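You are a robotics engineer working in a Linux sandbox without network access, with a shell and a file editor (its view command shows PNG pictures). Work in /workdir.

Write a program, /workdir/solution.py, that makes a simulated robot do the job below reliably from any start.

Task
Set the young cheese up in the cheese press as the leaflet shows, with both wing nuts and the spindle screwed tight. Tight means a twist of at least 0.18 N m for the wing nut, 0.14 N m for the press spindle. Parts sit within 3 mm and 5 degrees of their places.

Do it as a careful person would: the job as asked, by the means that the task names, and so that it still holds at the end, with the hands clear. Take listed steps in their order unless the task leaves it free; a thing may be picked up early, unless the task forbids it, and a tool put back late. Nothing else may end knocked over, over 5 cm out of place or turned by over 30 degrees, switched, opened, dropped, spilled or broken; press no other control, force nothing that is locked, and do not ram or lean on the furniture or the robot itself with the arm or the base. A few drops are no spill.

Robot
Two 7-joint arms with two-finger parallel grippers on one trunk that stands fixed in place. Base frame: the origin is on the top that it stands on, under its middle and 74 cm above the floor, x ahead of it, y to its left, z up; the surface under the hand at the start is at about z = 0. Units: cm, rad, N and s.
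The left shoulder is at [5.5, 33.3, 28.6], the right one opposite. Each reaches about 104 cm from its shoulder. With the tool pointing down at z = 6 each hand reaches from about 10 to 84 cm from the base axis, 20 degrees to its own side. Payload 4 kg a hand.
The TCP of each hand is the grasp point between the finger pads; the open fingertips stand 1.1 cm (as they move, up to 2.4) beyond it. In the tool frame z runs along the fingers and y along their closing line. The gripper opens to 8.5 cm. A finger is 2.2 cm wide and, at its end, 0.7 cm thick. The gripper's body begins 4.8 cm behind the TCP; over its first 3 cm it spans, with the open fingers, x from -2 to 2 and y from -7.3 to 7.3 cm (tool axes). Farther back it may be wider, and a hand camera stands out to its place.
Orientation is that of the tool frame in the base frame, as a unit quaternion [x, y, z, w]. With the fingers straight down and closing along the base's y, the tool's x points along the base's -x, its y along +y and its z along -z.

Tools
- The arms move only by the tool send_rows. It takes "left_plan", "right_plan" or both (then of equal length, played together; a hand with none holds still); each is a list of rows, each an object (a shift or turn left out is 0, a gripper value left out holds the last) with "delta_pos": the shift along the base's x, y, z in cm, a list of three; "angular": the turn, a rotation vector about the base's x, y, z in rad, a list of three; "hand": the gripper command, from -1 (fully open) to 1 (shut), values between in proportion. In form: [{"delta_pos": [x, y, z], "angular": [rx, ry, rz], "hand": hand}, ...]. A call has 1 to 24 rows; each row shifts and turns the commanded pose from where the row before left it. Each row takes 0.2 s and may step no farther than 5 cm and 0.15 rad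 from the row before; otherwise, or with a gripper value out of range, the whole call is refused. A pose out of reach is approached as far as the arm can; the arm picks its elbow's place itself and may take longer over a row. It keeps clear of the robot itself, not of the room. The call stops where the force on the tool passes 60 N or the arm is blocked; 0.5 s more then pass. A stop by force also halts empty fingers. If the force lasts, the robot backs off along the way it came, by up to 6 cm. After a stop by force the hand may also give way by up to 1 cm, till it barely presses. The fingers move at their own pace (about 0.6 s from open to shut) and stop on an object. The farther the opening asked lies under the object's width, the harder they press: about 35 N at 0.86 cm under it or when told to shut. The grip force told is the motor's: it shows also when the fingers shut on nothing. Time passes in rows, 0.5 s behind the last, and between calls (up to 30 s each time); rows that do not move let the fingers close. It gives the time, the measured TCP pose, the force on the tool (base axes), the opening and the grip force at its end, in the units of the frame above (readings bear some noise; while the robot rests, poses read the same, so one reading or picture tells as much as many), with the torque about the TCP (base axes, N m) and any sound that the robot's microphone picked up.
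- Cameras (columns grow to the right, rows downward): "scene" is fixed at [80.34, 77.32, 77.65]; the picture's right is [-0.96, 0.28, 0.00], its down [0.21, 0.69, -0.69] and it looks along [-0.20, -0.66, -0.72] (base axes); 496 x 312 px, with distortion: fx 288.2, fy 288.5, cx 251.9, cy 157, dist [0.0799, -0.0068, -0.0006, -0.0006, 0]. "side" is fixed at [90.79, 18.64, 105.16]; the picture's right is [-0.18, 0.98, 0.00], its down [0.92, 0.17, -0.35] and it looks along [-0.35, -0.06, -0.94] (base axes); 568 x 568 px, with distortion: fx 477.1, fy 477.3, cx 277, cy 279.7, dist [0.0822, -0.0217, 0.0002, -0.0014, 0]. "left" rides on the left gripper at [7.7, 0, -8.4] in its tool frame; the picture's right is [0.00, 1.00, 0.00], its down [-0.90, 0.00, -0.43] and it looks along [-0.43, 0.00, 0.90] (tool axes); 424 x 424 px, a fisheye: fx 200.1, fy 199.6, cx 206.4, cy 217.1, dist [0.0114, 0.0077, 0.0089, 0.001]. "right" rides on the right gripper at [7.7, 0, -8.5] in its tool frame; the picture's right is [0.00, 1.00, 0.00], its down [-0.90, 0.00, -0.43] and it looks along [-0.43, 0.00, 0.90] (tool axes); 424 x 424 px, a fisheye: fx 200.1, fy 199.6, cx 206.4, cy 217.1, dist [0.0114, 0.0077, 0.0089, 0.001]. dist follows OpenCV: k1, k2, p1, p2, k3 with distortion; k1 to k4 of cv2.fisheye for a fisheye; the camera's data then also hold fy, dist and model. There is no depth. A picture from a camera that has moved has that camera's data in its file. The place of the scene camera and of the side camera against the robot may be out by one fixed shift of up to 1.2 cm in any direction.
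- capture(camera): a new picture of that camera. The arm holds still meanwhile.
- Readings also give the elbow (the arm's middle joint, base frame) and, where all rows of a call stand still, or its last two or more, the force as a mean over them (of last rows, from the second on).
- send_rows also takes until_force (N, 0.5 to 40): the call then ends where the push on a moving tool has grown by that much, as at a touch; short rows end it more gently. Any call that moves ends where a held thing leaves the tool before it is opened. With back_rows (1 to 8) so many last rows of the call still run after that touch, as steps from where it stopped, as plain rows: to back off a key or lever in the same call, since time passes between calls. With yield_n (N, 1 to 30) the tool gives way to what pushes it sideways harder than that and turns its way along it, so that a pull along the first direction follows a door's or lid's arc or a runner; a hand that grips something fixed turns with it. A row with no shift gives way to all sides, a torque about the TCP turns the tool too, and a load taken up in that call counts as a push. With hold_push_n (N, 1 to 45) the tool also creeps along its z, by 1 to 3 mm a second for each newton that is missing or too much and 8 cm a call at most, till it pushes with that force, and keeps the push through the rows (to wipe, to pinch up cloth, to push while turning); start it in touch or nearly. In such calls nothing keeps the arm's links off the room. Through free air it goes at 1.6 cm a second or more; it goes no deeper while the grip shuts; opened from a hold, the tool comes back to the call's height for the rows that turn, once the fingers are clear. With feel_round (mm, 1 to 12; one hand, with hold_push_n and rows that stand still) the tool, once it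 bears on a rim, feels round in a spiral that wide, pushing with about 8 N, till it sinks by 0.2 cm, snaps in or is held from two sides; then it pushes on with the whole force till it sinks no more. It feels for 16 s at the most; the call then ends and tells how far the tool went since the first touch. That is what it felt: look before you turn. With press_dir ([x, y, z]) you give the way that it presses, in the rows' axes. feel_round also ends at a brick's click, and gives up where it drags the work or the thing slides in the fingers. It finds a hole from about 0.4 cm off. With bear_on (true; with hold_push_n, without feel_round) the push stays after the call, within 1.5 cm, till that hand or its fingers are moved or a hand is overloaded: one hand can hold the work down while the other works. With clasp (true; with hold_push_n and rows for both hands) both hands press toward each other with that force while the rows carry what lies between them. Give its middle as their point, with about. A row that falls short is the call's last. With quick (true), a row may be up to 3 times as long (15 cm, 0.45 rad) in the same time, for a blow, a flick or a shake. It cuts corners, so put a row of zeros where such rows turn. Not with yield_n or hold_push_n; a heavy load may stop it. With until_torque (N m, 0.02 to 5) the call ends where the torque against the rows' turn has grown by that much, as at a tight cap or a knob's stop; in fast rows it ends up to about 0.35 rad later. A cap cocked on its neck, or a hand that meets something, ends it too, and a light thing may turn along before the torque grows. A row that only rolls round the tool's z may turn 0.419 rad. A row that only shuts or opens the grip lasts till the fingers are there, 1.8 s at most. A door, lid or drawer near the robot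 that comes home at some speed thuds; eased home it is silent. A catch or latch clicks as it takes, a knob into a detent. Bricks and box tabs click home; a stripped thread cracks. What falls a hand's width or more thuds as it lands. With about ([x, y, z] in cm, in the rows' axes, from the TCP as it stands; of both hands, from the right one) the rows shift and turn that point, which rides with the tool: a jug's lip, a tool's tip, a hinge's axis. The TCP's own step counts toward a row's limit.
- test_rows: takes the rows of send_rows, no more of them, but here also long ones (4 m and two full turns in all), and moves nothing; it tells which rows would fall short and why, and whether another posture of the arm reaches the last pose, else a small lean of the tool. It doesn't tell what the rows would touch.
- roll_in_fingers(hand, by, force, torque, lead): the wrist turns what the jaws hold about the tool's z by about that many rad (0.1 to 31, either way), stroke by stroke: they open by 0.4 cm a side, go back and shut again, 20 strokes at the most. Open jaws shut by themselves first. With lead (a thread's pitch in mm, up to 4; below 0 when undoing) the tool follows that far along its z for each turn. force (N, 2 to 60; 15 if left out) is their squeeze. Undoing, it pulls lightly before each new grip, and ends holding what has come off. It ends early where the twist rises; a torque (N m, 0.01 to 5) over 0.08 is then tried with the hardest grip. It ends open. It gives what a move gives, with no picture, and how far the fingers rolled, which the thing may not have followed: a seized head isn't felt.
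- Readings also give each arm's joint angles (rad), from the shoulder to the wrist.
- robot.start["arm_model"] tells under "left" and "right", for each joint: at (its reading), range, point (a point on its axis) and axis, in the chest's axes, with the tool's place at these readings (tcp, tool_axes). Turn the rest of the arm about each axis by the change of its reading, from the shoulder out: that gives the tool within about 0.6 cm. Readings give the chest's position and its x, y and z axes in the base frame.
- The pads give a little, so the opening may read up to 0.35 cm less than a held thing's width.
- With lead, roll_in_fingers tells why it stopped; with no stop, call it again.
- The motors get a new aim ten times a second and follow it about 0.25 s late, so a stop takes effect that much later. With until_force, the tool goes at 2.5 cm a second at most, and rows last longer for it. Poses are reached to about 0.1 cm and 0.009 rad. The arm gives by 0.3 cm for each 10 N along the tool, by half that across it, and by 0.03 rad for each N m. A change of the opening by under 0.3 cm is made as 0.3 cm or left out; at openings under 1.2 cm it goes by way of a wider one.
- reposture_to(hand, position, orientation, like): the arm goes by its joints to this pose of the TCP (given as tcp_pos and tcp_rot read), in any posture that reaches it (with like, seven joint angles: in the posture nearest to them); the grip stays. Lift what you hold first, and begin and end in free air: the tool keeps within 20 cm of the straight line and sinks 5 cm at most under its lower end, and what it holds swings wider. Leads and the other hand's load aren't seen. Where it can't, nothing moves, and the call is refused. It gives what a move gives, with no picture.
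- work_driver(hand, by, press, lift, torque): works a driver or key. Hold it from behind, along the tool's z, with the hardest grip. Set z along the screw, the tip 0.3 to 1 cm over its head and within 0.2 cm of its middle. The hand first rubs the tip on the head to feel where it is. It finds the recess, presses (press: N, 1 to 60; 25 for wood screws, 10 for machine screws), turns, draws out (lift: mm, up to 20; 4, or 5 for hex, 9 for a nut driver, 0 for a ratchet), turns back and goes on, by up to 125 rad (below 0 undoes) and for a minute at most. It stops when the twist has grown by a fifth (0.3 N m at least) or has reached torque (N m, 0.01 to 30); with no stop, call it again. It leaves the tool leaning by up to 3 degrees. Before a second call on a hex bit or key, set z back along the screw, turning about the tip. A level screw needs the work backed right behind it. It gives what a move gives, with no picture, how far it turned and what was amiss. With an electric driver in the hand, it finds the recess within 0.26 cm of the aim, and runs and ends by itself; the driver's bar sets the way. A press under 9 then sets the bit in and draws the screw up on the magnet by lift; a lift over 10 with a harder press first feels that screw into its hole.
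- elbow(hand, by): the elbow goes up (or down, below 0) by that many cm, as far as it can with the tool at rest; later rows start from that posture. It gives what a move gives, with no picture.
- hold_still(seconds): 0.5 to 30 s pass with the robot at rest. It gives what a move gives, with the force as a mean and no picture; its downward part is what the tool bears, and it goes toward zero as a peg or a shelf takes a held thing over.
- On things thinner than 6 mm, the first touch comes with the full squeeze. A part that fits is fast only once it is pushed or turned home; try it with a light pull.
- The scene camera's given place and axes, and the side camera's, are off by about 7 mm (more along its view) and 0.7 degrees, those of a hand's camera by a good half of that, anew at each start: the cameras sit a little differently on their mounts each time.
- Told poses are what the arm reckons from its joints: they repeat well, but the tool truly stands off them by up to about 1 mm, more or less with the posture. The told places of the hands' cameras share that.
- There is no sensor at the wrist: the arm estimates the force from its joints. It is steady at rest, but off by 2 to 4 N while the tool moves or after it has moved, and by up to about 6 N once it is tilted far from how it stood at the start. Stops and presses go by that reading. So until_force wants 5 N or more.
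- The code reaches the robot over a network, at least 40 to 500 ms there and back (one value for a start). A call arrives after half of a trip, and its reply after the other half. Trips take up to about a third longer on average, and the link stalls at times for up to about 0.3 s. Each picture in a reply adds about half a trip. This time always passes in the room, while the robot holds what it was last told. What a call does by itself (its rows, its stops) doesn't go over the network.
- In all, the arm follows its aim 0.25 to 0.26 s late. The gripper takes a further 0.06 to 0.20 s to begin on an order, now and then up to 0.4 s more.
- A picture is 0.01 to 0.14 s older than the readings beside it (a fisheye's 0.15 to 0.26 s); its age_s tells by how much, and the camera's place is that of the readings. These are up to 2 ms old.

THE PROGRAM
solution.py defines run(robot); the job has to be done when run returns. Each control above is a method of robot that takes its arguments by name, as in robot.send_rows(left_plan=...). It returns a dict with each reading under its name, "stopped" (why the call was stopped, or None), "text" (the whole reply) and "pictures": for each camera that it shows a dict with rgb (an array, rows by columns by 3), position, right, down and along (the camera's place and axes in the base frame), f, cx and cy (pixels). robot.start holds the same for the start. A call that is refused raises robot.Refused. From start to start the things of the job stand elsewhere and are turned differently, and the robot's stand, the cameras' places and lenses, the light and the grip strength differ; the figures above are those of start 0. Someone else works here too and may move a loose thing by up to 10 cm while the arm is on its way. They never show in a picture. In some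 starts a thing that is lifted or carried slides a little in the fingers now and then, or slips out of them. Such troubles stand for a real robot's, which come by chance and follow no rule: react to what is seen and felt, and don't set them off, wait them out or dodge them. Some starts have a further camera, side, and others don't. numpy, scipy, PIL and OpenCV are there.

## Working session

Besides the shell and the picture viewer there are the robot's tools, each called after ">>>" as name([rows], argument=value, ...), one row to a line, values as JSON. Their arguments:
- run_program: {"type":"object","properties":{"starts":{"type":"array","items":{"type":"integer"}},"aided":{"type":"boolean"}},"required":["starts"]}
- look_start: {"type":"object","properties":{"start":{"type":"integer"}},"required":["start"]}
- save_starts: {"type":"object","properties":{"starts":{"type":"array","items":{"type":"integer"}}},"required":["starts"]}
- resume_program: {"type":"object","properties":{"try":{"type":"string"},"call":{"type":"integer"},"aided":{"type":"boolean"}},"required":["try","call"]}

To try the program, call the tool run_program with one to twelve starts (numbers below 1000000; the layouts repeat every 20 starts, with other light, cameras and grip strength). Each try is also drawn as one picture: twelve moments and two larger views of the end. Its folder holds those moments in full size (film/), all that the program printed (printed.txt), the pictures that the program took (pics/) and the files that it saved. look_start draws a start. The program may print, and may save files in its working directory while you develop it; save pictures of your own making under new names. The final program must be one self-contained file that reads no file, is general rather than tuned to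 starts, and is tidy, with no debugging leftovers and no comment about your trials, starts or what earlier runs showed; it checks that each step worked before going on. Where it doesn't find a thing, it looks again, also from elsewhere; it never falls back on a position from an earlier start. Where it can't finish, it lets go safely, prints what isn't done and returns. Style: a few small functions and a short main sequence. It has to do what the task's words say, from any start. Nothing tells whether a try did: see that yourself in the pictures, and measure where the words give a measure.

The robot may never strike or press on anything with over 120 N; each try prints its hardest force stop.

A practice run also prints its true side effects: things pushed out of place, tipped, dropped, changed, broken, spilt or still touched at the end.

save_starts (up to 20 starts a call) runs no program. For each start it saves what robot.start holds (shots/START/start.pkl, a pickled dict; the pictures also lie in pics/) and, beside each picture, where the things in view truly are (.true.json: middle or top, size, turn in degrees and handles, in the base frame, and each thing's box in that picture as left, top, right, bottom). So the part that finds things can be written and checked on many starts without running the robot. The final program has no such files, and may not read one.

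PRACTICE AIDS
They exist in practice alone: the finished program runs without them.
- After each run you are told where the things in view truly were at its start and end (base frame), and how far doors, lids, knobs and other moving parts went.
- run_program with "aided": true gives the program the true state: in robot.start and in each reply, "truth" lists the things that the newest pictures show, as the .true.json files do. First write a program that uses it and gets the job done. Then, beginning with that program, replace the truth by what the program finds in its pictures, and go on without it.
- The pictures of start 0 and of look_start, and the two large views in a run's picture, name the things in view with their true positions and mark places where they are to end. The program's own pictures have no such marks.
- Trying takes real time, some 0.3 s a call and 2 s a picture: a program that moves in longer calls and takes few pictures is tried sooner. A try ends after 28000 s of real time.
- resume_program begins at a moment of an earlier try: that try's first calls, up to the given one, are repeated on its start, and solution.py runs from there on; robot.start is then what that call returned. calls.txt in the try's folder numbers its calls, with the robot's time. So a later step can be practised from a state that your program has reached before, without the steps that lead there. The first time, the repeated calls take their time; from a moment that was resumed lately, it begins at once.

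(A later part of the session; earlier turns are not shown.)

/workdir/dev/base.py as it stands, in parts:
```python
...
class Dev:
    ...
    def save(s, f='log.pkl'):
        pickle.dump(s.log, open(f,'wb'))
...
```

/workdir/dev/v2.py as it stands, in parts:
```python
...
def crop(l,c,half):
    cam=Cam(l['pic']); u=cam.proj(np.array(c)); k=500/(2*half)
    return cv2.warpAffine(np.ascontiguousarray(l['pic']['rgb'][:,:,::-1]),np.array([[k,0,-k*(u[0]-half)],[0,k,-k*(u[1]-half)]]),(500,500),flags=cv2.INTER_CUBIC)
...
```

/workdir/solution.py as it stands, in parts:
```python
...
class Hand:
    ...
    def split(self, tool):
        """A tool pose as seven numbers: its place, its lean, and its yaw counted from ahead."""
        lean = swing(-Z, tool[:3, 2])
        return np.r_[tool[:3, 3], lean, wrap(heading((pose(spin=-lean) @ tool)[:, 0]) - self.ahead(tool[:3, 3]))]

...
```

>>> run_program(starts=[120,121,122,123,124,125,126,127,128,129], aided=false)

```text
start 120: the program ran to its end; ended at 1719 s after 660 calls; force stops 0; side effects: none; picture: runs/032_start120/film.png
truly, at the start (base frame, cm): cheese press middle [44.3, 12.9, 7.5], turned -97.0 degrees; draining disc middle [60.3, -13.8, 2.0], turned 86.0 degrees; cheese mould middle [69.7, -11.5, 3.3], turned -109.0 degrees; young cheese middle [48.6, -9.5, 3.0], turned -32.0 degrees; wooden follower middle [40.5, -23.0, 2.8], turned 67.0 degrees; crossbar middle [61.4, 37.6, 1.6], turned -86.0 degrees; press spindle middle [47.5, 46.1, 3.3], turned -72.0 degrees; wing nut middle [52.9, 29.5, 1.9], turned 43.0 degrees; wing nut middle [58.3, 52.0, 1.9], turned -108.0 degrees; mould parts board middle [52.4, -19.3, 0.8], turned 86.0 degrees; spindle parts board middle [52.1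, 39.6, 1.9], turned 87.0 degrees; cheese press leaflet middle [24.8, 7.6, 13.3], turned 92.0 degrees
truly, at the end (base frame, cm): cheese press middle [44.2, 13.0, 7.5], turned -96.0 degrees; draining disc middle [44.2, 12.9, 2.2], turned 96.0 degrees; cheese mould middle [44.2, 12.9, 5.4], turned -85.0 degrees; young cheese middle [44.2, 13.0, 4.8], turned -4.0 degrees; wooden follower middle [44.2, 13.0, 8.9], turned 105.0 degrees; crossbar middle [44.1, 12.9, 13.0], turned 84.0 degrees; press spindle middle [44.1, 12.9, 14.3], turned -148.0 degrees; wing nut middle [45.0, 19.9, 14.8], turned 40.0 degrees; wing nut middle [43.4, 6.0, 14.8], turned -158.0 degrees; spindle parts board middle [52.1, 39.6, 1.9], turned 87.0 degrees; mould parts board middle [52.4, -19.3, 0.8], turned 86.0 degrees; kitchen door lever middle [22.9, -69.4, 28.1], turned to -0.0 degrees (shut 0.0, open 40.0); cheese press leaflet middle [24.8, 7.6, 13.3], turned 92.0 degrees
truly, parts that move: kitchen door lever turns from 0 (shut) to 40 (open) degrees: -0 at the start, -0 to -0 on the way, -0 at the end
The cheese is set up in the press.

start 121: the program ran to its end; ended at 1777 s after 835 calls; force stops 0; side effects: none; picture: runs/032_start121/film.png
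truly, at the start (base frame, cm): cheese press middle [44.2, 12.2, 7.5], turned 16.0 degrees; draining disc middle [55.0, -9.3, 2.0], turned 98.0 degrees; cheese mould middle [59.3, -16.9, 3.6], turned -80.0 degrees; young cheese middle [43.4, -18.7, 3.0], turned 17.0 degrees; wooden follower middle [50.0, -27.2, 2.8], turned -166.0 degrees; crossbar middle [59.6, 43.0, 1.6], turned 70.0 degrees; press spindle middle [44.1, 46.4, 3.3], turned 14.0 degrees; wing nut middle [44.0, 28.4, 1.9], turned -123.0 degrees; wing nut middle [49.9, 52.4, 1.1], turned 29.0 degrees; cheese press leaflet middle [20.0, 2.7, 13.3], turned 89.0 degrees; spindle parts board middle [49.0, 38.5, 1.9], turned 90.0 degrees; mould parts board middle [48.3, -16.2, 0.8], turned 98.0 degrees
truly, at the end (base frame, cm): cheese press middle [44.1, 12.3, 7.5], turned 15.0 degrees; draining disc middle [44.1, 12.4, 2.2], turned 175.0 degrees; cheese mould middle [44.2, 12.2, 5.4], turned -45.0 degrees; young cheese middle [44.1, 12.3, 4.8], turned 81.0 degrees; wooden follower middle [44.2, 12.3, 8.9], turned -135.0 degrees; crossbar middle [44.1, 12.3, 13.0], turned 15.0 degrees; press spindle middle [44.1, 12.3, 14.3], turned -158.0 degrees; wing nut middle [37.4, 10.5, 14.8], turned -166.0 degrees; wing nut middle [50.9, 14.1, 14.8], turned 35.0 degrees; spindle parts board middle [49.0, 38.5, 1.9], turned 90.0 degrees; mould parts board middle [48.3, -16.2, 0.8], turned 98.0 degrees; kitchen door lever middle [17.9, -69.4, 28.1], turned to -0.0 degrees (shut 0.0, open 40.0)
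truly, parts that move: kitchen door lever turns from 0 (shut) to 40 (open) degrees: -0 at the start, -0 to -0 on the way, -0 at the end
Trying the cheese again: the cheese slipped out of the fingers
Trying the wing nut again: the wing nut cannot be gripped properly as it lies
The cheese is set up in the press.

start 122: the program ran to its end; ended at 1646 s after 762 calls; force stops 0; side effects: none; picture: runs/032_start122/film.png
truly, at the start (base frame, cm): cheese press middle [44.0, -1.6, 7.5], turned 82.0 degrees; draining disc middle [59.5, -27.7, 2.0], turned 94.0 degrees; cheese mould middle [65.1, -45.9, 3.6], turned -11.0 degrees; young cheese middle [45.5, -31.9, 3.0], turned 143.0 degrees; wooden follower middle [54.9, -38.7, 2.8], turned -8.0 degrees; crossbar middle [63.6, 32.5, 1.6], turned -126.0 degrees; press spindle middle [47.2, 31.7, 3.3], turned 52.0 degrees; wing nut middle [45.9, 14.7, 1.9], turned -154.0 degrees; wing nut middle [48.8, 39.6, 0.8], turned 22.0 degrees; cheese press leaflet middle [25.0, -6.0, 13.3], turned 90.0 degrees; spindle parts board middle [54.0, 23.5, 1.9], turned 90.0 degrees; mould parts board middle [52.5, -34.2, 0.8], turned 94.0 degrees
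truly, at the end (base frame, cm): cheese press middle [43.9, -1.6, 7.5], turned 82.0 degrees; draining disc middle [43.8, -1.7, 2.2], turned 128.0 degrees; cheese mould middle [43.9, -1.7, 5.4], turned 34.0 degrees; young cheese middle [43.9, -1.7, 4.8], turned 170.0 degrees; wooden follower middle [43.9, -1.6, 8.9], turned 42.0 degrees; crossbar middle [43.9, -1.7, 13.0], turned 82.0 degrees; press spindle middle [43.9, -1.7, 14.3], turned -165.0 degrees; wing nut middle [44.8, 5.3, 14.8], turned -149.0 degrees; wing nut middle [42.9, -8.6, 14.8], turned -97.0 degrees; mould parts board middle [52.5, -34.2, 0.8], turned 94.0 degrees; spindle parts board middle [54.0, 23.5, 1.9], turned 90.0 degrees
The cheese is set up in the press.

start 123: the program ran to its end; ended at 1848 s after 826 calls; force stops 0; side effects: none; picture: runs/032_start123/film.png
truly, at the start (base frame, cm): cheese press middle [49.7, -3.6, 7.5], turned -46.0 degrees; draining disc middle [61.5, -29.5, 2.0], turned 90.0 degrees; cheese mould middle [66.5, -43.8, 3.6], turned 168.0 degrees; young cheese middle [48.2, -20.4, 2.6], turned -107.0 degrees; wooden follower middle [41.8, -41.7, 2.8], turned -18.0 degrees; crossbar middle [64.9, 33.1, 1.6], turned -109.0 degrees; press spindle middle [45.9, 24.3, 4.7], turned 93.0 degrees; wing nut middle [51.2, 17.2, 1.9], turned 12.0 degrees; wing nut middle [52.0, 25.9, 1.9], turned -120.0 degrees; mould parts board middle [54.0, -35.5, 0.8], turned 90.0 degrees; cheese press leaflet middle [27.0, -10.1, 13.3], turned 89.0 degrees; spindle parts board middle [54.4, 24.8, 1.9], turned 93.0 degrees
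truly, at the end (base frame, cm): cheese press middle [49.7, -3.6, 7.5], turned -46.0 degrees; draining disc middle [49.6, -3.7, 2.2], turned 93.0 degrees; cheese mould middle [49.7, -3.8, 5.4], turned -103.0 degrees; young cheese middle [49.7, -3.7, 4.8], turned 177.0 degrees; wooden follower middle [49.8, -3.7, 8.9], turned 7.0 degrees; crossbar middle [49.7, -3.6, 13.0], turned 134.0 degrees; press spindle middle [49.7, -3.6, 14.3], turned 156.0 degrees; wing nut middle [54.6, -8.6, 14.8], turned 13.0 degrees; wing nut middle [44.8, 1.4, 14.8], turned -168.0 degrees; mould parts board middle [54.0, -35.5, 0.8], turned 90.0 degrees; spindle parts board middle [54.4, 24.8, 1.9], turned 93.0 degrees; cheese press leaflet middle [27.0, -10.1, 13.3], turned 89.0 degrees
Trying the follower again: the follower cannot be gripped properly as it lies
Trying the wing nut again: the wing nut has moved
The cheese is set up in the press.

start 124: the program ran to its end; ended at 1741 s after 738 calls; force stops 0; side effects: none; picture: runs/032_start124/film.png
truly, at the start (base frame, cm): cheese press middle [39.2, -2.7, 7.5], turned 92.0 degrees; draining disc middle [56.1, -27.1, 2.0], turned 87.0 degrees; cheese mould middle [60.4, -35.4, 3.6], turned -88.0 degrees; young cheese middle [51.3, -18.9, 2.8], turned -110.0 degrees; wooden follower middle [35.6, -20.3, 2.8], turned -154.0 degrees; crossbar middle [50.2, 34.5, 1.6], turned -179.0 degrees; press spindle middle [40.5, 28.5, 4.7], turned 90.0 degrees; wing nut middle [47.5, 13.0, 0.8], turned 26.0 degrees; wing nut middle [52.2, 44.2, 0.8], turned 179.0 degrees; spindle parts board middle [49.0, 28.5, 1.9], turned 90.0 degrees; cheese press leaflet middle [19.7, 1.2, 13.3], turned 91.0 degrees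; mould parts board middle [48.2, -32.7, 0.8], turned 87.0 degrees
truly, at the end (base frame, cm): cheese press middle [39.2, -2.7, 7.5], turned 91.0 degrees; draining disc middle [39.2, -2.6, 2.2], turned 147.0 degrees; cheese mould middle [39.1, -2.7, 5.4], turned -61.0 degrees; young cheese middle [39.1, -2.7, 4.8], turned -145.0 degrees; wooden follower middle [39.2, -2.7, 8.9], turned -135.0 degrees; crossbar middle [39.2, -2.6, 13.0], turned 91.0 degrees; press spindle middle [39.2, -2.6, 14.3], turned 158.0 degrees; wing nut middle [39.4, -9.7, 14.9], turned -72.0 degrees; wing nut middle [39.0, 4.3, 14.8], turned 110.0 degrees; mould parts board middle [48.2, -32.6, 0.8], turned 87.0 degrees; spindle parts board middle [49.0, 28.5, 1.9], turned 90.0 degrees
Trying the wing nut again: the wing nut does not sit right in the fingers
The cheese is set up in the press.

start 125: the program ran to its end; ended at 1699 s after 790 calls; force stops 0; side effects: none; picture: runs/032_start125/film.png
truly, at the start (base frame, cm): cheese press middle [44.4, 1.2, 7.5], turned 167.0 degrees; draining disc middle [56.3, -18.1, 2.0], turned 88.0 degrees; cheese mould middle [62.4, -36.7, 3.3], turned -66.0 degrees; young cheese middle [46.2, -15.0, 3.0], turned -36.0 degrees; wooden follower middle [56.0, -26.4, 2.8], turned 61.0 degrees; crossbar middle [55.6, 47.2, 1.6], turned 101.0 degrees; press spindle middle [41.3, 38.4, 3.3], turned 167.0 degrees; wing nut middle [49.2, 18.3, 1.1], turned 2.0 degrees; wing nut middle [50.1, 43.0, 1.9], turned 98.0 degrees; spindle parts board middle [48.9, 34.4, 1.9], turned 91.0 degrees; mould parts board middle [48.6, -23.9, 0.8], turned 88.0 degrees; cheese press leaflet middle [19.7, -0.8, 13.3], turned 93.0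 degrees
truly, at the end (base frame, cm): cheese press middle [44.3, 1.2, 7.5], turned 167.0 degrees; draining disc middle [44.4, 1.2, 2.2], turned 102.0 degrees; cheese mould middle [44.4, 1.1, 5.4], turned -2.0 degrees; young cheese middle [44.4, 1.1, 4.8], turned -12.0 degrees; wooden follower middle [44.4, 1.1, 8.9], turned 88.0 degrees; crossbar middle [44.3, 1.2, 13.0], turned -13.0 degrees; press spindle middle [44.3, 1.2, 14.3], turned 9.0 degrees; wing nut middle [37.5, 2.8, 14.8], turned 11.0 degrees; wing nut middle [51.2, -0.4, 14.8], turned 10.0 degrees; spindle parts board middle [48.9, 34.4, 1.9], turned 91.0 degrees; mould parts board middle [48.6, -23.9, 0.8], turned 88.0 degrees; kitchen door lever middle [17.9, -74.4, 28.1], turned to -0.0 degrees (shut 0.0, open 40.0)
truly, parts that move: kitchen door lever turns from 0 (shut) to 40 (open) degrees: -0 at the start, -0 to -0 on the way, -0 at the end
Trying the follower again: the follower has moved
Trying the spindle again: the spindle slipped out of the fingers
The cheese is set up in the press.

start 126: the program ran to its end; ended at 1949 s after 895 calls; force stops 0; side effects: none; picture: runs/032_start126/film.png
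truly, at the start (base frame, cm): cheese press middle [44.1, -7.4, 7.5], turned 77.0 degrees; draining disc middle [60.8, -28.2, 2.0], turned 103.0 degrees; cheese mould middle [67.3, -39.8, 3.6], turned -160.0 degrees; young cheese middle [58.9, -37.2, 3.0], turned -175.0 degrees; wooden follower middle [51.9, -40.8, 2.8], turned 50.0 degrees; crossbar middle [64.8, 23.9, 1.6], turned 89.0 degrees; press spindle middle [53.7, 31.4, 3.3], turned 40.0 degrees; wing nut middle [51.0, 12.8, 1.9], turned 66.0 degrees; wing nut middle [52.2, 37.0, 1.9], turned -16.0 degrees; mould parts board middle [54.9, -35.8, 0.8], turned 103.0 degrees; cheese press leaflet middle [25.0, -6.0, 13.3], turned 90.0 degrees; spindle parts board middle [55.3, 24.0, 1.9], turned 89.0 degrees
truly, at the end (base frame, cm): cheese press middle [44.0, -7.4, 7.5], turned 76.0 degrees; draining disc middle [44.1, -7.4, 2.2], turned 22.0 degrees; cheese mould middle [44.1, -7.4, 5.4], turned -146.0 degrees; young cheese middle [44.1, -7.4, 4.8], turned -138.0 degrees; wooden follower middle [44.1, -7.4, 8.9], turned 95.0 degrees; crossbar middle [44.0, -7.4, 13.0], turned 76.0 degrees; press spindle middle [44.0, -7.4, 14.3], turned -125.0 degrees; wing nut middle [42.4, -14.2, 14.8], turned 5.0 degrees; wing nut middle [45.7, -0.6, 14.8], turned 18.0 degrees; mould parts board middle [54.9, -35.8, 0.8], turned 103.0 degrees; spindle parts board middle [54.9, 23.6, 1.9], turned 88.0 degrees
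Trying the draining disc again: the draining disc slipped out of the fingers
Trying the draining disc again: the draining disc slipped out of the fingers
Trying the mould again: the mould slipped out of the fingers
Trying the cheese again: the cheese slipped out of the fingers
Trying the wing nut again: the wing nut slipped out of the fingers
Trying the wing nut again: the wing nut cannot be gripped properly as it lies
Trying the wing nut again: the fingers did not get the wing nut off its place
The cheese is set up in the press.

start 127: the program ran to its end; ended at 1542 s after 681 calls; force stops 0; side effects: none; picture: runs/032_start127/film.png
truly, at the start (base frame, cm): cheese press middle [45.5, 1.7, 7.5], turned 146.0 degrees; draining disc middle [56.5, -24.5, 2.0], turned 90.0 degrees; cheese mould middle [32.6, -36.0, 3.3], turned -111.0 degrees; young cheese middle [45.9, -15.0, 2.5], turned 1.0 degrees; wooden follower middle [34.2, -16.7, 2.6], turned -12.0 degrees; crossbar middle [48.5, 41.3, 1.6], turned 175.0 degrees; press spindle middle [47.8, 35.5, 3.3], turned 86.0 degrees; wing nut middle [50.6, 16.4, 1.9], turned 47.0 degrees; wing nut middle [58.9, 35.4, 1.9], turned -162.0 degrees; mould parts board middle [49.0, -30.5, 0.8], turned 90.0 degrees; cheese press leaflet middle [19.9, 6.2, 13.3], turned 90.0 degrees; spindle parts board middle [51.8, 29.3, 1.9], turned 84.0 degrees
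truly, at the end (base frame, cm): cheese press middle [45.5, 1.7, 7.5], turned 146.0 degrees; draining disc middle [45.5, 1.6, 2.2], turned 108.0 degrees; cheese mould middle [45.6, 1.6, 5.4], turned -106.0 degrees; young cheese middle [45.5, 1.7, 4.8], turned -52.0 degrees; wooden follower middle [45.6, 1.7, 8.9], turned -56.0 degrees; crossbar middle [45.4, 1.7, 13.0], turned 147.0 degrees; press spindle middle [45.4, 1.7, 14.3], turned -116.0 degrees; wing nut middle [51.3, -2.2, 14.8], turned 20.0 degrees; wing nut middle [39.6, 5.6, 14.9], turned -157.0 degrees; mould parts board middle [49.0, -30.5, 0.8], turned 90.0 degrees; spindle parts board middle [51.8, 29.3, 1.9], turned 84.0 degrees
Trying the crossbar again: the crossbar cannot be gripped properly as it lies
The cheese is set up in the press.

start 128: the program ran to its end; ended at 1509 s after 645 calls; force stops 0; side effects: none; picture: runs/032_start128/film.png
truly, at the start (base frame, cm): cheese press middle [49.9, -3.1, 7.5], turned 108.0 degrees; draining disc middle [60.1, -24.8, 2.0], turned 90.0 degrees; cheese mould middle [66.8, -37.9, 3.6], turned -124.0 degrees; young cheese middle [53.0, -20.2, 3.0], turned -3.0 degrees; wooden follower middle [49.6, -33.9, 2.8], turned -103.0 degrees; crossbar middle [51.8, 39.9, 1.6], turned -170.0 degrees; press spindle middle [45.7, 31.0, 3.3], turned 156.0 degrees; wing nut middle [52.7, 12.6, 1.1], turned -21.0 degrees; wing nut middle [54.3, 27.8, 1.9], turned 0.0 degrees; mould parts board middle [52.6, -30.9, 0.8], turned 90.0 degrees; cheese press leaflet middle [27.4, 6.7, 13.3], turned 89.0 degrees; spindle parts board middle [54.0, 29.0, 1.9], turned 91.0 degrees
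truly, at the end (base frame, cm): cheese press middle [49.9, -3.1, 7.5], turned 108.0 degrees; draining disc middle [50.0, -3.1, 2.2], turned 131.0 degrees; cheese mould middle [49.9, -3.2, 5.4], turned -68.0 degrees; young cheese middle [49.8, -3.2, 4.8], turned 30.0 degrees; wooden follower middle [49.9, -3.2, 8.9], turned -68.0 degrees; crossbar middle [50.0, -3.1, 13.0], turned 108.0 degrees; press spindle middle [50.0, -3.1, 14.3], turned -125.0 degrees; wing nut middle [47.7, 3.6, 14.8], turned 25.0 degrees; wing nut middle [52.0, -9.8, 14.8], turned 29.0 degrees; mould parts board middle [52.6, -30.9, 0.8], turned 90.0 degrees; spindle parts board middle [54.0, 29.0, 1.9], turned 91.0 degrees; cheese press leaflet middle [27.4, 6.7, 13.3], turned 89.0 degrees
Trying the draining disc again: the draining disc slipped out of the fingers
The cheese is set up in the press.

start 129: the program ran to its end; ended at 1775 s after 728 calls; force stops 0; side effects: none; picture: runs/032_start129/film.png
truly, at the start (base frame, cm): cheese press middle [51.7, -0.9, 7.5], turned -7.0 degrees; draining disc middle [59.5, -18.1, 2.0], turned 102.0 degrees; cheese mould middle [38.7, -22.1, 3.6], turned -175.0 degrees; young cheese middle [53.2, -20.4, 3.0], turned 13.0 degrees; wooden follower middle [59.1, -30.9, 2.8], turned 139.0 degrees; crossbar middle [63.7, 37.6, 1.6], turned -94.0 degrees; press spindle middle [47.0, 42.7, 3.3], turned 154.0 degrees; wing nut middle [58.1, 24.1, 1.9], turned -28.0 degrees; wing nut middle [53.7, 44.6, 1.9], turned -94.0 degrees; cheese press leaflet middle [25.0, 4.0, 13.3], turned 90.0 degrees; mould parts board middle [53.4, -25.5, 0.8], turned 102.0 degrees; spindle parts board middle [52.9, 34.0, 1.9], turned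 94.0 degrees
truly, at the end (base frame, cm): cheese press middle [51.7, -0.9, 7.5], turned -8.0 degrees; draining disc middle [51.8, -1.0, 2.2], turned 126.0 degrees; cheese mould middle [51.8, -1.0, 5.4], turned -159.0 degrees; young cheese middle [51.7, -1.0, 4.8], turned 26.0 degrees; wooden follower middle [51.8, -0.9, 8.9], turned 180.0 degrees; crossbar middle [51.8, -0.9, 13.0], turned 172.0 degrees; press spindle middle [51.8, -0.9, 14.3], turned -120.0 degrees; wing nut middle [58.7, -1.8, 14.8], turned 35.0 degrees; wing nut middle [44.8, 0.0, 14.8], turned -151.0 degrees; spindle parts board middle [52.9, 34.0, 1.9], turned 94.0 degrees; mould parts board middle [53.4, -25.5, 0.8], turned 102.0 degrees; kitchen door lever middle [22.9, -74.4, 28.1], turned to -0.0 degrees (shut 0.0, open 40.0)
truly, parts that move: kitchen door lever turns from 0 (shut) to 40 (open) degrees: -0 at the start, -0 to -0 on the way, -0 at the end
The cheese is set up in the press.
```

```bash
cd /workdir && cmp solution.py tmp/final_v2.py && ls runs/032_start126/film && cat > dev/ends.py <<'EOF'
import sys, glob
from PIL import Image, ImageDraw
ds=sorted(glob.glob('runs/%s*'%sys.argv[1])); W,H=330,300
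out=Image.new('RGB',(W*5,H*2))
for i,d in enumerate(ds):
    fs=sorted(glob.glob(d+'/pics/*.png'),key=lambda f:int(f.split('/')[-1].split('_')[0]))
    im=Image.open(fs[-2]).convert('RGB').crop((96,60,316,260)).resize((W,H),Image.LANCZOS); ImageDraw.Draw(im).text((4,4),d[5:],fill='red')
    out.paste(im,(i%5*W,i//5*H))
out.save('tmp/p1.png')
EOF
python3 dev/ends.py 032
```

```text
00_0s.png
01_54s.png
02_102s.png
03_192s.png
04_301s.png
05_470s.png
06_715s.png
07_881s.png
08_1089s.png
09_1346s.png
10_1662s.png
11_1949s.png
```

View /workdir/tmp/p1.png

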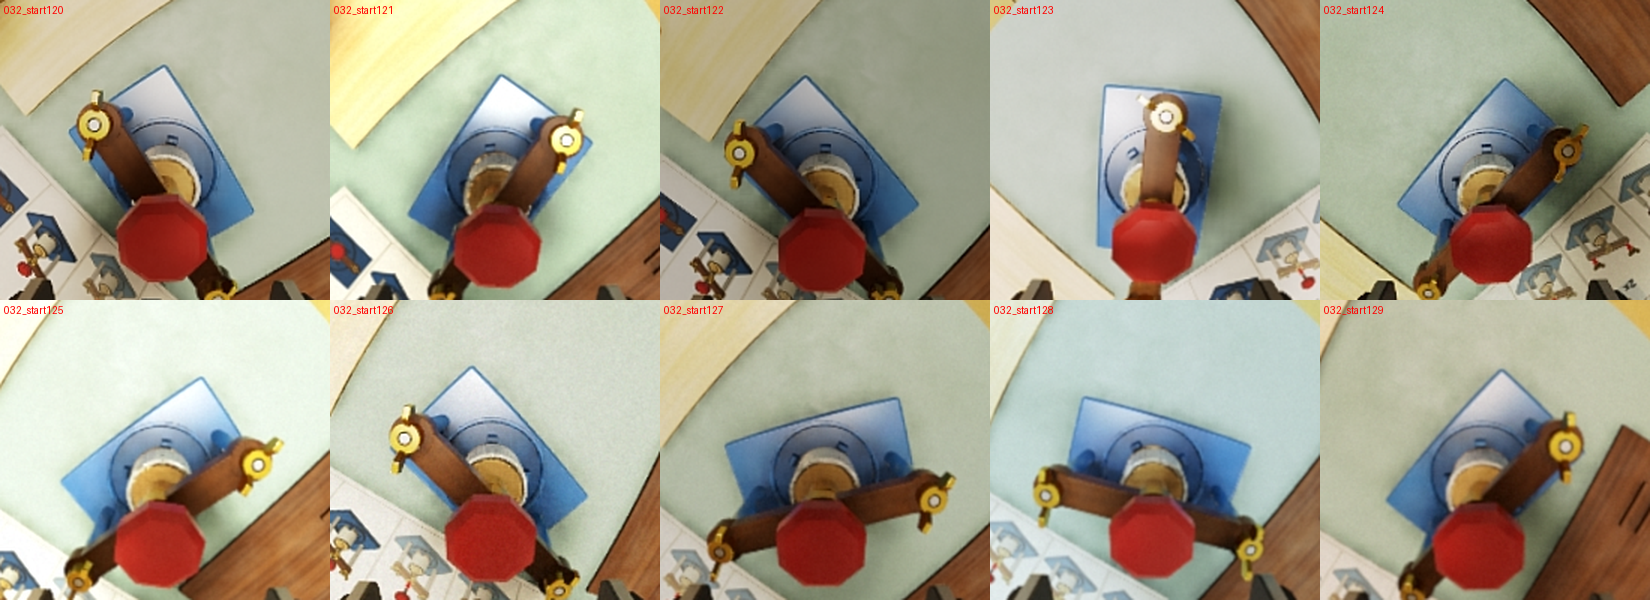

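View /workdir/runs/032_start126/film.png

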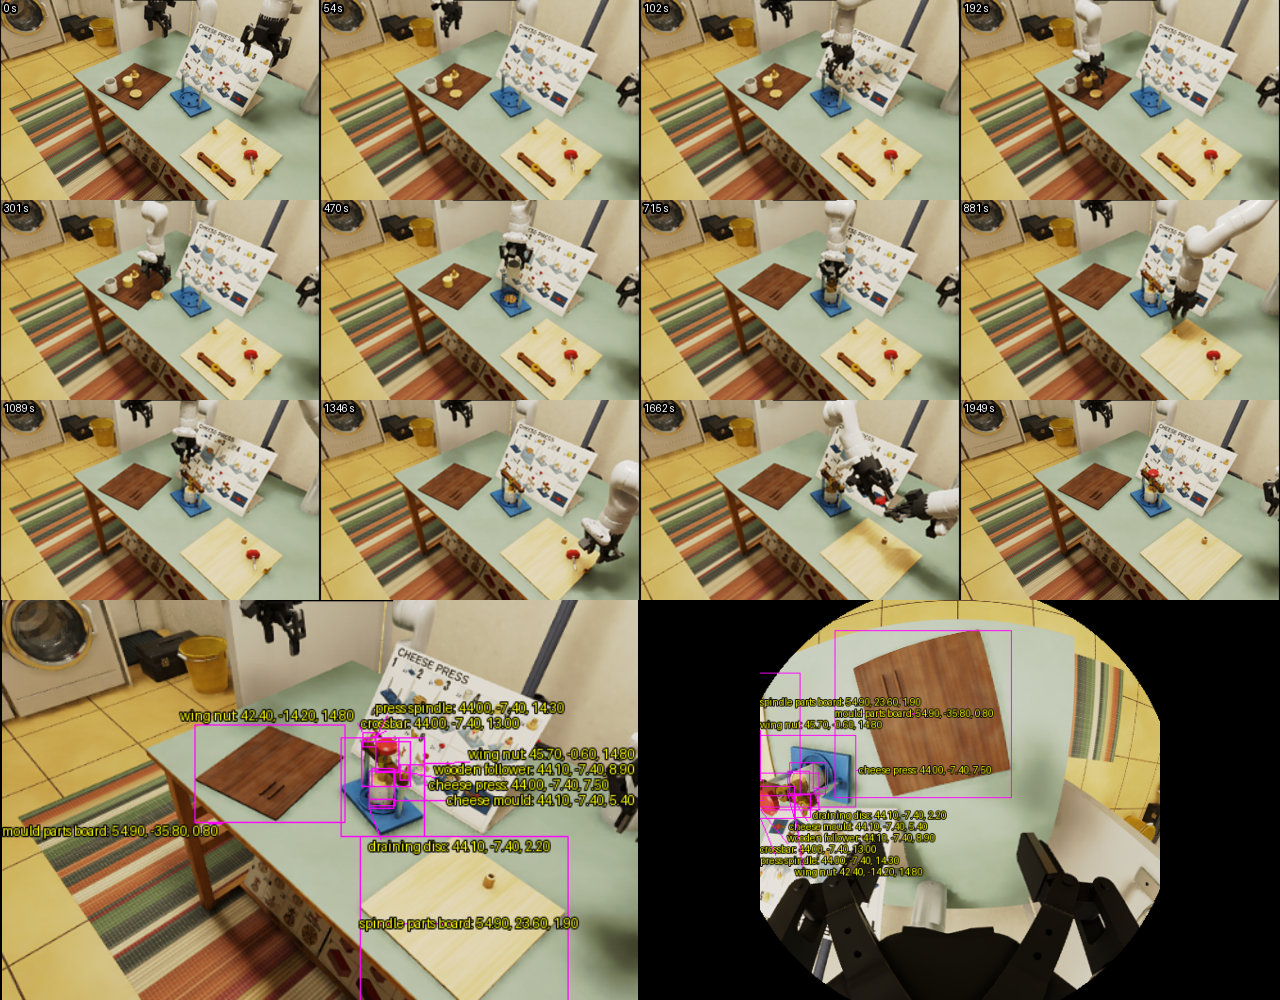

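```bash
cd /workdir && cmp solution.py tmp/final_v2.py
```

```text
(no output)
```

>>> run_program(starts=[130,131,132,133,134,135,136,137,138,139], aided=false)

```text
start 130: the program ran to its end; ended at 1768 s after 778 calls; force stops 0; side effects: none; picture: runs/033_start130/film.png
truly, at the start (base frame, cm): cheese press middle [50.5, -3.1, 7.5], turned 15.0 degrees; draining disc middle [60.8, -25.8, 2.0], turned 87.0 degrees; cheese mould middle [49.2, -34.6, 3.6], turned -73.0 degrees; young cheese middle [44.3, -23.9, 3.0], turned -137.0 degrees; wooden follower middle [42.8, -42.4, 2.8], turned 72.0 degrees; crossbar middle [62.5, 30.5, 1.6], turned -69.0 degrees; press spindle middle [47.2, 38.6, 3.3], turned 87.0 degrees; wing nut middle [53.3, 10.4, 1.1], turned 107.0 degrees; wing nut middle [53.2, 42.7, 1.3], turned -123.0 degrees; mould parts board middle [52.9, -31.4, 0.8], turned 87.0 degrees; cheese press leaflet middle [25.1, 8.2, 13.3], turned 85.0 degrees; spindle parts board middle [54.0, 28.5, 1.9], turned 90.0 degrees
truly, at the end (base frame, cm): cheese press middle [50.5, -3.1, 7.5], turned 15.0 degrees; draining disc middle [50.4, -3.1, 2.2], turned -145.0 degrees; cheese mould middle [50.5, -3.2, 5.4], turned -18.0 degrees; young cheese middle [50.4, -3.2, 4.8], turned -120.0 degrees; wooden follower middle [50.5, -3.2, 8.9], turned 121.0 degrees; crossbar middle [50.5, -3.1, 13.0], turned 15.0 degrees; press spindle middle [50.5, -3.1, 14.3], turned -127.0 degrees; wing nut middle [43.7, -4.9, 14.8], turned 27.0 degrees; wing nut middle [57.2, -1.3, 14.8], turned -167.0 degrees; mould parts board middle [52.9, -31.4, 0.8], turned 87.0 degrees; spindle parts board middle [54.0, 28.5, 1.9], turned 90.0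 degrees; cheese press leaflet middle [25.1, 8.2, 13.3], turned 85.0 degrees
Trying the mould again: the mould slipped out of the fingers
Trying the cheese again: the cheese slipped out of the fingers
Trying the crossbar again: the crossbar slipped out of the fingers
The cheese is set up in the press.

start 131: the program ran to its end; ended at 1663 s after 664 calls; force stops 0; side effects: none; picture: runs/033_start131/film.png
truly, at the start (base frame, cm): cheese press middle [45.7, 4.1, 7.5], turned 86.0 degrees; draining disc middle [56.5, -19.5, 2.0], turned 90.0 degrees; cheese mould middle [44.0, -39.8, 3.4], turned 69.0 degrees; young cheese middle [40.9, -11.3, 2.7], turned 135.0 degrees; wooden follower middle [38.0, -28.3, 2.8], turned -75.0 degrees; crossbar middle [58.2, 40.9, 1.6], turned 65.0 degrees; press spindle middle [36.7, 50.0, 3.9], turned 113.0 degrees; wing nut middle [53.8, 18.1, 1.1], turned 164.0 degrees; wing nut middle [45.9, 43.6, 1.9], turned 134.0 degrees; mould parts board middle [49.0, -25.5, 0.8], turned 90.0 degrees; spindle parts board middle [47.6, 33.9, 1.9], turned 91.0 degrees; cheese press leaflet middle [19.6, 4.5, 13.3], turned 93.0 degrees
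truly, at the end (base frame, cm): cheese press middle [45.6, 4.1, 7.5], turned 85.0 degrees; draining disc middle [45.5, 4.1, 2.2], turned 119.0 degrees; cheese mould middle [45.6, 4.0, 5.4], turned 123.0 degrees; young cheese middle [45.4, 4.1, 4.8], turned 151.0 degrees; wooden follower middle [45.5, 4.1, 8.9], turned -50.0 degrees; crossbar middle [45.6, 4.0, 13.0], turned -95.0 degrees; press spindle middle [45.6, 4.0, 14.3], turned -27.0 degrees; wing nut middle [45.0, -2.9, 14.9], turned -154.0 degrees; wing nut middle [46.1, 11.1, 14.8], turned -148.0 degrees; spindle parts board middle [47.6, 33.9, 1.9], turned 91.0 degrees; mould parts board middle [49.0, -25.5, 0.8], turned 90.0 degrees; kitchen door lever middle [17.9, -74.4, 28.1], turned to -0.0 degrees (shut 0.0, open 40.0)
truly, parts that move: kitchen door lever turns from 0 (shut) to 40 (open) degrees: -0 at the start, -0 to -0 on the way, -0 at the end
The cheese is set up in the press.

start 132: the program ran to its end; ended at 1496 s after 706 calls; force stops 0; side effects: none; picture: runs/033_start132/film.png
truly, at the start (base frame, cm): cheese press middle [49.1, -2.4, 7.5], turned -8.0 degrees; draining disc middle [60.3, -22.1, 2.0], turned 92.0 degrees; cheese mould middle [40.9, -22.5, 3.6], turned 54.0 degrees; young cheese middle [44.2, -14.7, 2.8], turned 123.0 degrees; wooden follower middle [39.3, -34.2, 2.8], turned 46.0 degrees; crossbar middle [63.4, 27.6, 1.6], turned 91.0 degrees; press spindle middle [48.9, 35.1, 3.3], turned 107.0 degrees; wing nut middle [58.4, 20.3, 1.9], turned -1.0 degrees; wing nut middle [56.4, 38.3, 1.9], turned -174.0 degrees; spindle parts board middle [53.9, 27.4, 1.9], turned 91.0 degrees; cheese press leaflet middle [24.8, 0.4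, 13.3], turned 89.0 degrees; mould parts board middle [53.0, -28.4, 0.8], turned 92.0 degrees
truly, at the end (base frame, cm): cheese press middle [49.1, -2.4, 7.5], turned -7.0 degrees; draining disc middle [49.0, -2.4, 2.2], turned 116.0 degrees; cheese mould middle [49.2, -2.4, 5.4], turned 83.0 degrees; young cheese middle [49.1, -2.4, 4.8], turned 95.0 degrees; wooden follower middle [49.1, -2.4, 8.9], turned 85.0 degrees; crossbar middle [49.1, -2.3, 13.0], turned 172.0 degrees; press spindle middle [49.1, -2.3, 14.3], turned -120.0 degrees; wing nut middle [56.0, -3.3, 14.9], turned 37.0 degrees; wing nut middle [42.2, -1.5, 14.9], turned -159.0 degrees; mould parts board middle [53.0, -28.4, 0.8], turned 92.0 degrees; spindle parts board middle [53.9, 27.4, 1.9], turned 91.0 degrees
The cheese is set up in the press.

start 133: the program ran to its end; ended at 1515 s after 659 calls; force stops 0; side effects: none; picture: runs/033_start133/film.png
truly, at the start (base frame, cm): cheese press middle [48.1, 0.8, 7.5], turned -30.0 degrees; draining disc middle [58.8, -25.7, 2.0], turned 93.0 degrees; cheese mould middle [65.3, -36.1, 3.6], turned 20.0 degrees; young cheese middle [43.5, -32.5, 3.0], turned -89.0 degrees; wooden follower middle [53.7, -36.5, 2.8], turned -100.0 degrees; crossbar middle [63.1, 32.5, 1.6], turned 86.0 degrees; press spindle middle [47.6, 33.9, 3.3], turned -68.0 degrees; wing nut middle [50.9, 17.7, 1.9], turned 4.0 degrees; wing nut middle [49.1, 42.3, 1.1], turned -90.0 degrees; mould parts board middle [51.7, -32.2, 0.8], turned 93.0 degrees; cheese press leaflet middle [25.0, -1.0, 13.3], turned 90.0 degrees; spindle parts board middle [52.9, 27.9, 1.9], turned 89.0 degrees
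truly, at the end (base frame, cm): cheese press middle [48.1, 0.8, 7.5], turned -29.0 degrees; draining disc middle [48.1, 0.7, 2.2], turned 106.0 degrees; cheese mould middle [48.2, 0.6, 5.4], turned 27.0 degrees; young cheese middle [48.1, 0.7, 4.8], turned -53.0 degrees; wooden follower middle [48.2, 0.7, 8.9], turned -51.0 degrees; crossbar middle [48.1, 0.8, 13.0], turned -29.0 degrees; press spindle middle [48.1, 0.8, 14.3], turned -127.0 degrees; wing nut middle [54.2, -2.7, 14.8], turned 15.0 degrees; wing nut middle [42.0, 4.2, 14.8], turned -167.0 degrees; mould parts board middle [51.7, -32.2, 0.8], turned 93.0 degrees; spindle parts board middle [52.9, 27.9, 1.9], turned 89.0 degrees
The cheese is set up in the press.

start 134: the program ran to its end; ended at 1547 s after 659 calls; force stops 0; side effects: none; picture: runs/033_start134/film.png
truly, at the start (base frame, cm): cheese press middle [51.7, -2.3, 7.5], turned 178.0 degrees; draining disc middle [61.5, -24.5, 2.0], turned 90.0 degrees; cheese mould middle [37.4, -36.4, 3.3], turned -162.0 degrees; young cheese middle [44.1, -24.1, 3.0], turned -152.0 degrees; wooden follower middle [48.5, -40.1, 2.8], turned 39.0 degrees; crossbar middle [64.7, 33.4, 1.6], turned 124.0 degrees; press spindle middle [50.4, 40.3, 3.3], turned 51.0 degrees; wing nut middle [47.7, 9.5, 1.1], turned 164.0 degrees; wing nut middle [51.7, 31.0, 1.9], turned -31.0 degrees; spindle parts board middle [54.0, 28.5, 1.9], turned 90.0 degrees; cheese press leaflet middle [25.0, 11.5, 13.3], turned 85.0 degrees; mould parts board middle [54.0, -30.5, 0.8], turned 90.0 degrees
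truly, at the end (base frame, cm): cheese press middle [51.7, -2.3, 7.5], turned 178.0 degrees; draining disc middle [51.7, -2.2, 2.2], turned 128.0 degrees; cheese mould middle [51.7, -2.4, 5.4], turned -118.0 degrees; young cheese middle [51.7, -2.3, 4.8], turned -127.0 degrees; wooden follower middle [51.7, -2.3, 8.9], turned 65.0 degrees; crossbar middle [51.8, -2.2, 13.0], turned 178.0 degrees; press spindle middle [51.8, -2.2, 14.3], turned -129.0 degrees; wing nut middle [58.7, -2.5, 14.8], turned -139.0 degrees; wing nut middle [44.7, -2.1, 14.8], turned 17.0 degrees; mould parts board middle [54.0, -30.5, 0.8], turned 90.0 degrees; spindle parts board middle [54.0, 28.5, 1.9], turned 90.0 degrees; cheese press leaflet middle [25.0, 11.5, 13.3], turned 85.0 degrees
The cheese is set up in the press.

start 135: the program ran to its end; ended at 1598 s after 730 calls; force stops 0; side effects: none; picture: runs/033_start135/film.png
truly, at the start (base frame, cm): cheese press middle [43.7, -5.8, 7.5], turned 83.0 degrees; draining disc middle [56.1, -26.6, 2.0], turned 85.0 degrees; cheese mould middle [55.2, -42.3, 3.6], turned -49.0 degrees; young cheese middle [47.0, -34.1, 3.0], turned 166.0 degrees; wooden follower middle [40.4, -42.1, 2.8], turned 177.0 degrees; crossbar middle [58.7, 27.1, 1.6], turned -84.0 degrees; press spindle middle [51.9, 22.3, 3.3], turned 69.0 degrees; wing nut middle [44.8, 8.3, 1.1], turned -49.0 degrees; wing nut middle [49.5, 34.5, 1.9], turned 106.0 degrees; spindle parts board middle [49.0, 23.5, 1.9], turned 90.0 degrees; mould parts board middle [48.1, -31.9, 0.8], turned 85.0 degrees; cheese press leaflet middle [19.8, -6.8, 13.3], turned 91.0 degrees
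truly, at the end (base frame, cm): cheese press middle [43.7, -5.8, 7.5], turned 83.0 degrees; draining disc middle [43.7, -5.8, 2.2], turned 162.0 degrees; cheese mould middle [43.7, -5.9, 5.4], turned 6.0 degrees; young cheese middle [43.7, -5.8, 4.8], turned -155.0 degrees; wooden follower middle [43.7, -5.8, 8.9], turned -127.0 degrees; crossbar middle [43.7, -5.8, 13.0], turned -98.0 degrees; press spindle middle [43.7, -5.8, 14.3], turned -120.0 degrees; wing nut middle [44.6, 1.2, 14.8], turned 23.0 degrees; wing nut middle [42.8, -12.7, 14.8], turned -175.0 degrees; mould parts board middle [48.1, -31.9, 0.8], turned 85.0 degrees; spindle parts board middle [49.0, 23.5, 1.9], turned 90.0 degrees
Trying the draining disc again: the draining disc does not sit right in the fingers
Trying the wing nut again: the wing nut cannot be gripped properly as it lies
The cheese is set up in the press.

start 136: the program ran to its end; ended at 1697 s after 694 calls; force stops 0; side effects: none; picture: runs/033_start136/film.png
truly, at the start (base frame, cm): cheese press middle [48.3, -3.0, 7.5], turned 86.0 degrees; draining disc middle [61.3, -24.2, 2.0], turned 92.0 degrees; cheese mould middle [37.5, -31.7, 3.3], turned -1.0 degrees; young cheese middle [52.1, -23.2, 3.0], turned 64.0 degrees; wooden follower middle [55.8, -41.7, 2.8], turned 1.0 degrees; crossbar middle [64.6, 30.1, 1.6], turned 92.0 degrees; press spindle middle [58.9, 33.0, 3.3], turned -68.0 degrees; wing nut middle [56.3, 18.2, 1.9], turned 34.0 degrees; wing nut middle [50.5, 39.4, 1.9], turned -55.0 degrees; spindle parts board middle [55.1, 29.7, 1.9], turned 92.0 degrees; mould parts board middle [54.0, -30.5, 0.8], turned 92.0 degrees; cheese press leaflet middle [25.2, 2.0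, 13.3], turned 83.0 degrees
truly, at the end (base frame, cm): cheese press middle [48.2, -3.0, 7.5], turned 86.0 degrees; draining disc middle [48.2, -3.0, 2.2], turned 121.0 degrees; cheese mould middle [48.2, -3.0, 5.4], turned 55.0 degrees; young cheese middle [48.2, -3.0, 4.8], turned 98.0 degrees; wooden follower middle [48.2, -3.0, 8.9], turned 55.0 degrees; crossbar middle [48.1, -3.1, 13.0], turned 85.0 degrees; press spindle middle [48.1, -3.1, 14.3], turned -177.0 degrees; wing nut middle [47.6, -10.0, 14.8], turned 29.0 degrees; wing nut middle [48.7, 4.0, 14.8], turned 37.0 degrees; mould parts board middle [54.0, -30.5, 0.8], turned 92.0 degrees; spindle parts board middle [55.1, 29.7, 1.9], turned 92.0 degrees
Trying the crossbar again: the crossbar cannot be gripped properly as it lies
The cheese is set up in the press.

start 137: the program ran to its end; ended at 1725 s after 750 calls; force stops 0; side effects: none; picture: runs/033_start137/film.png
truly, at the start (base frame, cm): cheese press middle [48.9, -3.5, 7.5], turned -62.0 degrees; draining disc middle [61.5, -24.5, 2.0], turned 90.0 degrees; cheese mould middle [67.4, -44.6, 3.3], turned 9.0 degrees; young cheese middle [50.9, -22.0, 3.0], turned 48.0 degrees; wooden follower middle [40.5, -38.4, 2.8], turned -21.0 degrees; crossbar middle [62.3, 41.1, 1.6], turned 76.0 degrees; press spindle middle [45.2, 35.2, 3.3], turned -92.0 degrees; wing nut middle [49.3, 10.6, 1.1], turned -6.0 degrees; wing nut middle [46.3, 44.1, 0.8], turned 14.0 degrees; mould parts board middle [54.0, -30.5, 0.8], turned 90.0 degrees; spindle parts board middle [54.0, 28.5, 1.9], turned 90.0 degrees; cheese press leaflet middle [24.8, -1.5, 13.3], turned 83.0 degrees
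truly, at the end (base frame, cm): cheese press middle [48.9, -3.5, 7.5], turned -63.0 degrees; draining disc middle [48.8, -3.5, 2.2], turned 137.0 degrees; cheese mould middle [48.9, -3.6, 5.4], turned 124.0 degrees; young cheese middle [48.9, -3.5, 4.8], turned 92.0 degrees; wooden follower middle [48.9, -3.6, 8.9], turned 33.0 degrees; crossbar middle [48.9, -3.5, 13.0], turned -63.0 degrees; press spindle middle [48.9, -3.5, 14.3], turned -130.0 degrees; wing nut middle [45.7, 2.7, 14.8], turned -159.0 degrees; wing nut middle [52.1, -9.7, 14.9], turned -77.0 degrees; mould parts board middle [54.0, -30.5, 0.8], turned 90.0 degrees; spindle parts board middle [54.0, 28.5, 1.9], turned 90.0 degrees
Trying the wing nut again: the wing nut cannot be gripped properly as it lies
The cheese is set up in the press.

start 138: the program ran to its end; ended at 1500 s after 725 calls; force stops 0; side effects: none; picture: runs/033_start138/film.png
truly, at the start (base frame, cm): cheese press middle [51.7, -0.4, 7.5], turned 168.0 degrees; draining disc middle [59.4, -21.8, 2.0], turned 97.0 degrees; cheese mould middle [54.6, -34.7, 3.6], turned -166.0 degrees; young cheese middle [49.3, -24.5, 3.0], turned 92.0 degrees; wooden follower middle [51.9, -43.1, 2.5], turned 86.0 degrees; crossbar middle [62.9, 32.1, 1.6], turned -109.0 degrees; press spindle middle [52.4, 30.5, 3.3], turned 94.0 degrees; wing nut middle [53.7, 12.9, 1.1], turned 162.0 degrees; wing nut middle [47.9, 40.9, 1.9], turned -25.0 degrees; cheese press leaflet middle [25.0, -1.0, 13.3], turned 90.0 degrees; spindle parts board middle [54.0, 28.5, 1.9], turned 90.0 degrees; mould parts board middle [52.6, -28.6, 0.8], turned 97.0 degrees
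truly, at the end (base frame, cm): cheese press middle [51.7, -0.4, 7.5], turned 168.0 degrees; draining disc middle [51.7, -0.5, 2.2], turned 122.0 degrees; cheese mould middle [51.7, -0.6, 5.4], turned -117.0 degrees; young cheese middle [51.7, -0.6, 4.8], turned 110.0 degrees; wooden follower middle [51.7, -0.5, 8.9], turned -161.0 degrees; crossbar middle [51.8, -0.5, 13.0], turned 168.0 degrees; press spindle middle [51.8, -0.5, 14.3], turned -169.0 degrees; wing nut middle [44.8, 1.0, 14.8], turned -164.0 degrees; wing nut middle [58.6, -1.9, 14.8], turned 27.0 degrees; mould parts board middle [52.6, -28.6, 0.8], turned 97.0 degrees; spindle parts board middle [54.0, 28.5, 1.9], turned 90.0 degrees
The cheese is set up in the press.

start 139: the program ran to its end; ended at 1632 s after 749 calls; force stops 0; side effects: none; picture: runs/033_start139/film.png
truly, at the start (base frame, cm): cheese press middle [45.4, -3.6, 7.5], turned -1.0 degrees; draining disc middle [56.5, -29.5, 2.0], turned 90.0 degrees; cheese mould middle [34.9, -21.4, 3.3], turned -104.0 degrees; young cheese middle [46.5, -25.6, 3.0], turned -57.0 degrees; wooden follower middle [51.0, -44.9, 2.8], turned 133.0 degrees; crossbar middle [59.8, 35.8, 1.6], turned -105.0 degrees; press spindle middle [45.8, 27.8, 3.3], turned 89.0 degrees; wing nut middle [42.7, 18.7, 1.9], turned -139.0 degrees; wing nut middle [40.7, 35.0, 1.9], turned 12.0 degrees; spindle parts board middle [50.0, 25.3, 1.9], turned 92.0 degrees; cheese press leaflet middle [19.8, -6.4, 13.3], turned 91.0 degrees; mould parts board middle [49.0, -35.5, 0.8], turned 90.0 degrees
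truly, at the end (base frame, cm): cheese press middle [45.4, -3.6, 7.5], turned -1.0 degrees; draining disc middle [45.4, -3.6, 2.2], turned 135.0 degrees; cheese mould middle [45.4, -3.7, 5.4], turned -80.0 degrees; young cheese middle [45.4, -3.7, 4.8], turned -33.0 degrees; wooden follower middle [45.4, -3.6, 8.9], turned -169.0 degrees; crossbar middle [45.4, -3.6, 13.0], turned 179.0 degrees; press spindle middle [45.4, -3.6, 14.3], turned -129.0 degrees; wing nut middle [52.4, -3.6, 14.8], turned 132.0 degrees; wing nut middle [38.4, -3.5, 14.8], turned 8.0 degrees; mould parts board middle [49.0, -35.5, 0.8], turned 90.0 degrees; spindle parts board middle [50.0, 25.3, 1.9], turned 92.0 degrees
The cheese is set up in the press.
```

```bash
cd /workdir && cmp solution.py tmp/final_v2.py && cmp solution.py runs/033_start130/solution.py && echo "file unchanged" && python3 dev/ends.py 033 && cat runs/03[23]_*/printed.txt | grep -c "slipped out" && grep -l "slipped out" runs/03[23]_*/printed.txt | wc -l && cat runs/03[23]_*/printed.txt | sed 's/.*again: //' | sed -E 's/the (draining disc|wing nut|[a-z]+) /X /' | sort | uniq -c; grep -nE "open\(|pickle|truth|dev\(|harness" solution.py; tail -42 solution.py
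```

```text
file unchanged
11
5
     20 The cheese is set up in the press.
      7 X cannot be gripped properly as it lies
      1 X did not get the wing nut off its place
      2 X does not sit right in the fingers
      2 X has moved
     11 X slipped out of the fingers


def install(hands, part):
    """Looks at a part and does what it still needs, till it is seen to be in its place."""
    SNAGS.clear()
    setbacks = 0
    for attempt in range(14):
        try:
            if setbacks == 4:
                SNAGS.clear()
                setbacks = 0
                follow_press(survey(hands, attempt))
            hand, views = find(hands, part)
            if in_place(part, 0) and (part.tight or not part.lead):
                part.fitted = True
                return
            if part.lead and in_place(part, TURNS * part.lead):
                tighten(hand, part, views)
            else:
                insert(fetch(hands, hand, part, views), part)
        except Setback as setback:
            print(f'Trying the {part.name} again: {setback}')
            setbacks += 1
            for hand in sorted(hands, key=lambda hand: hand.part is not None):
                recover(hand)
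    raise Failure(f'the {part.name} could not be fitted')


def run(robot):
    hands = [Hand(robot, 'left'), Hand(robot, 'right')]
    try:
        for hand in hands:
            hand.untwist()
        get_bearings(hands)
        for part in PARTS:
            install(hands, part)
        print('The cheese is set up in the press.')
    except Failure as failure:
        print(f'Gave up: {failure}. Not done:', ', '.join(part.name for part in PARTS if not part.fitted))
    for hand in hands:
        with suppress(Setback):
            hand.travel(hand.berth)
```

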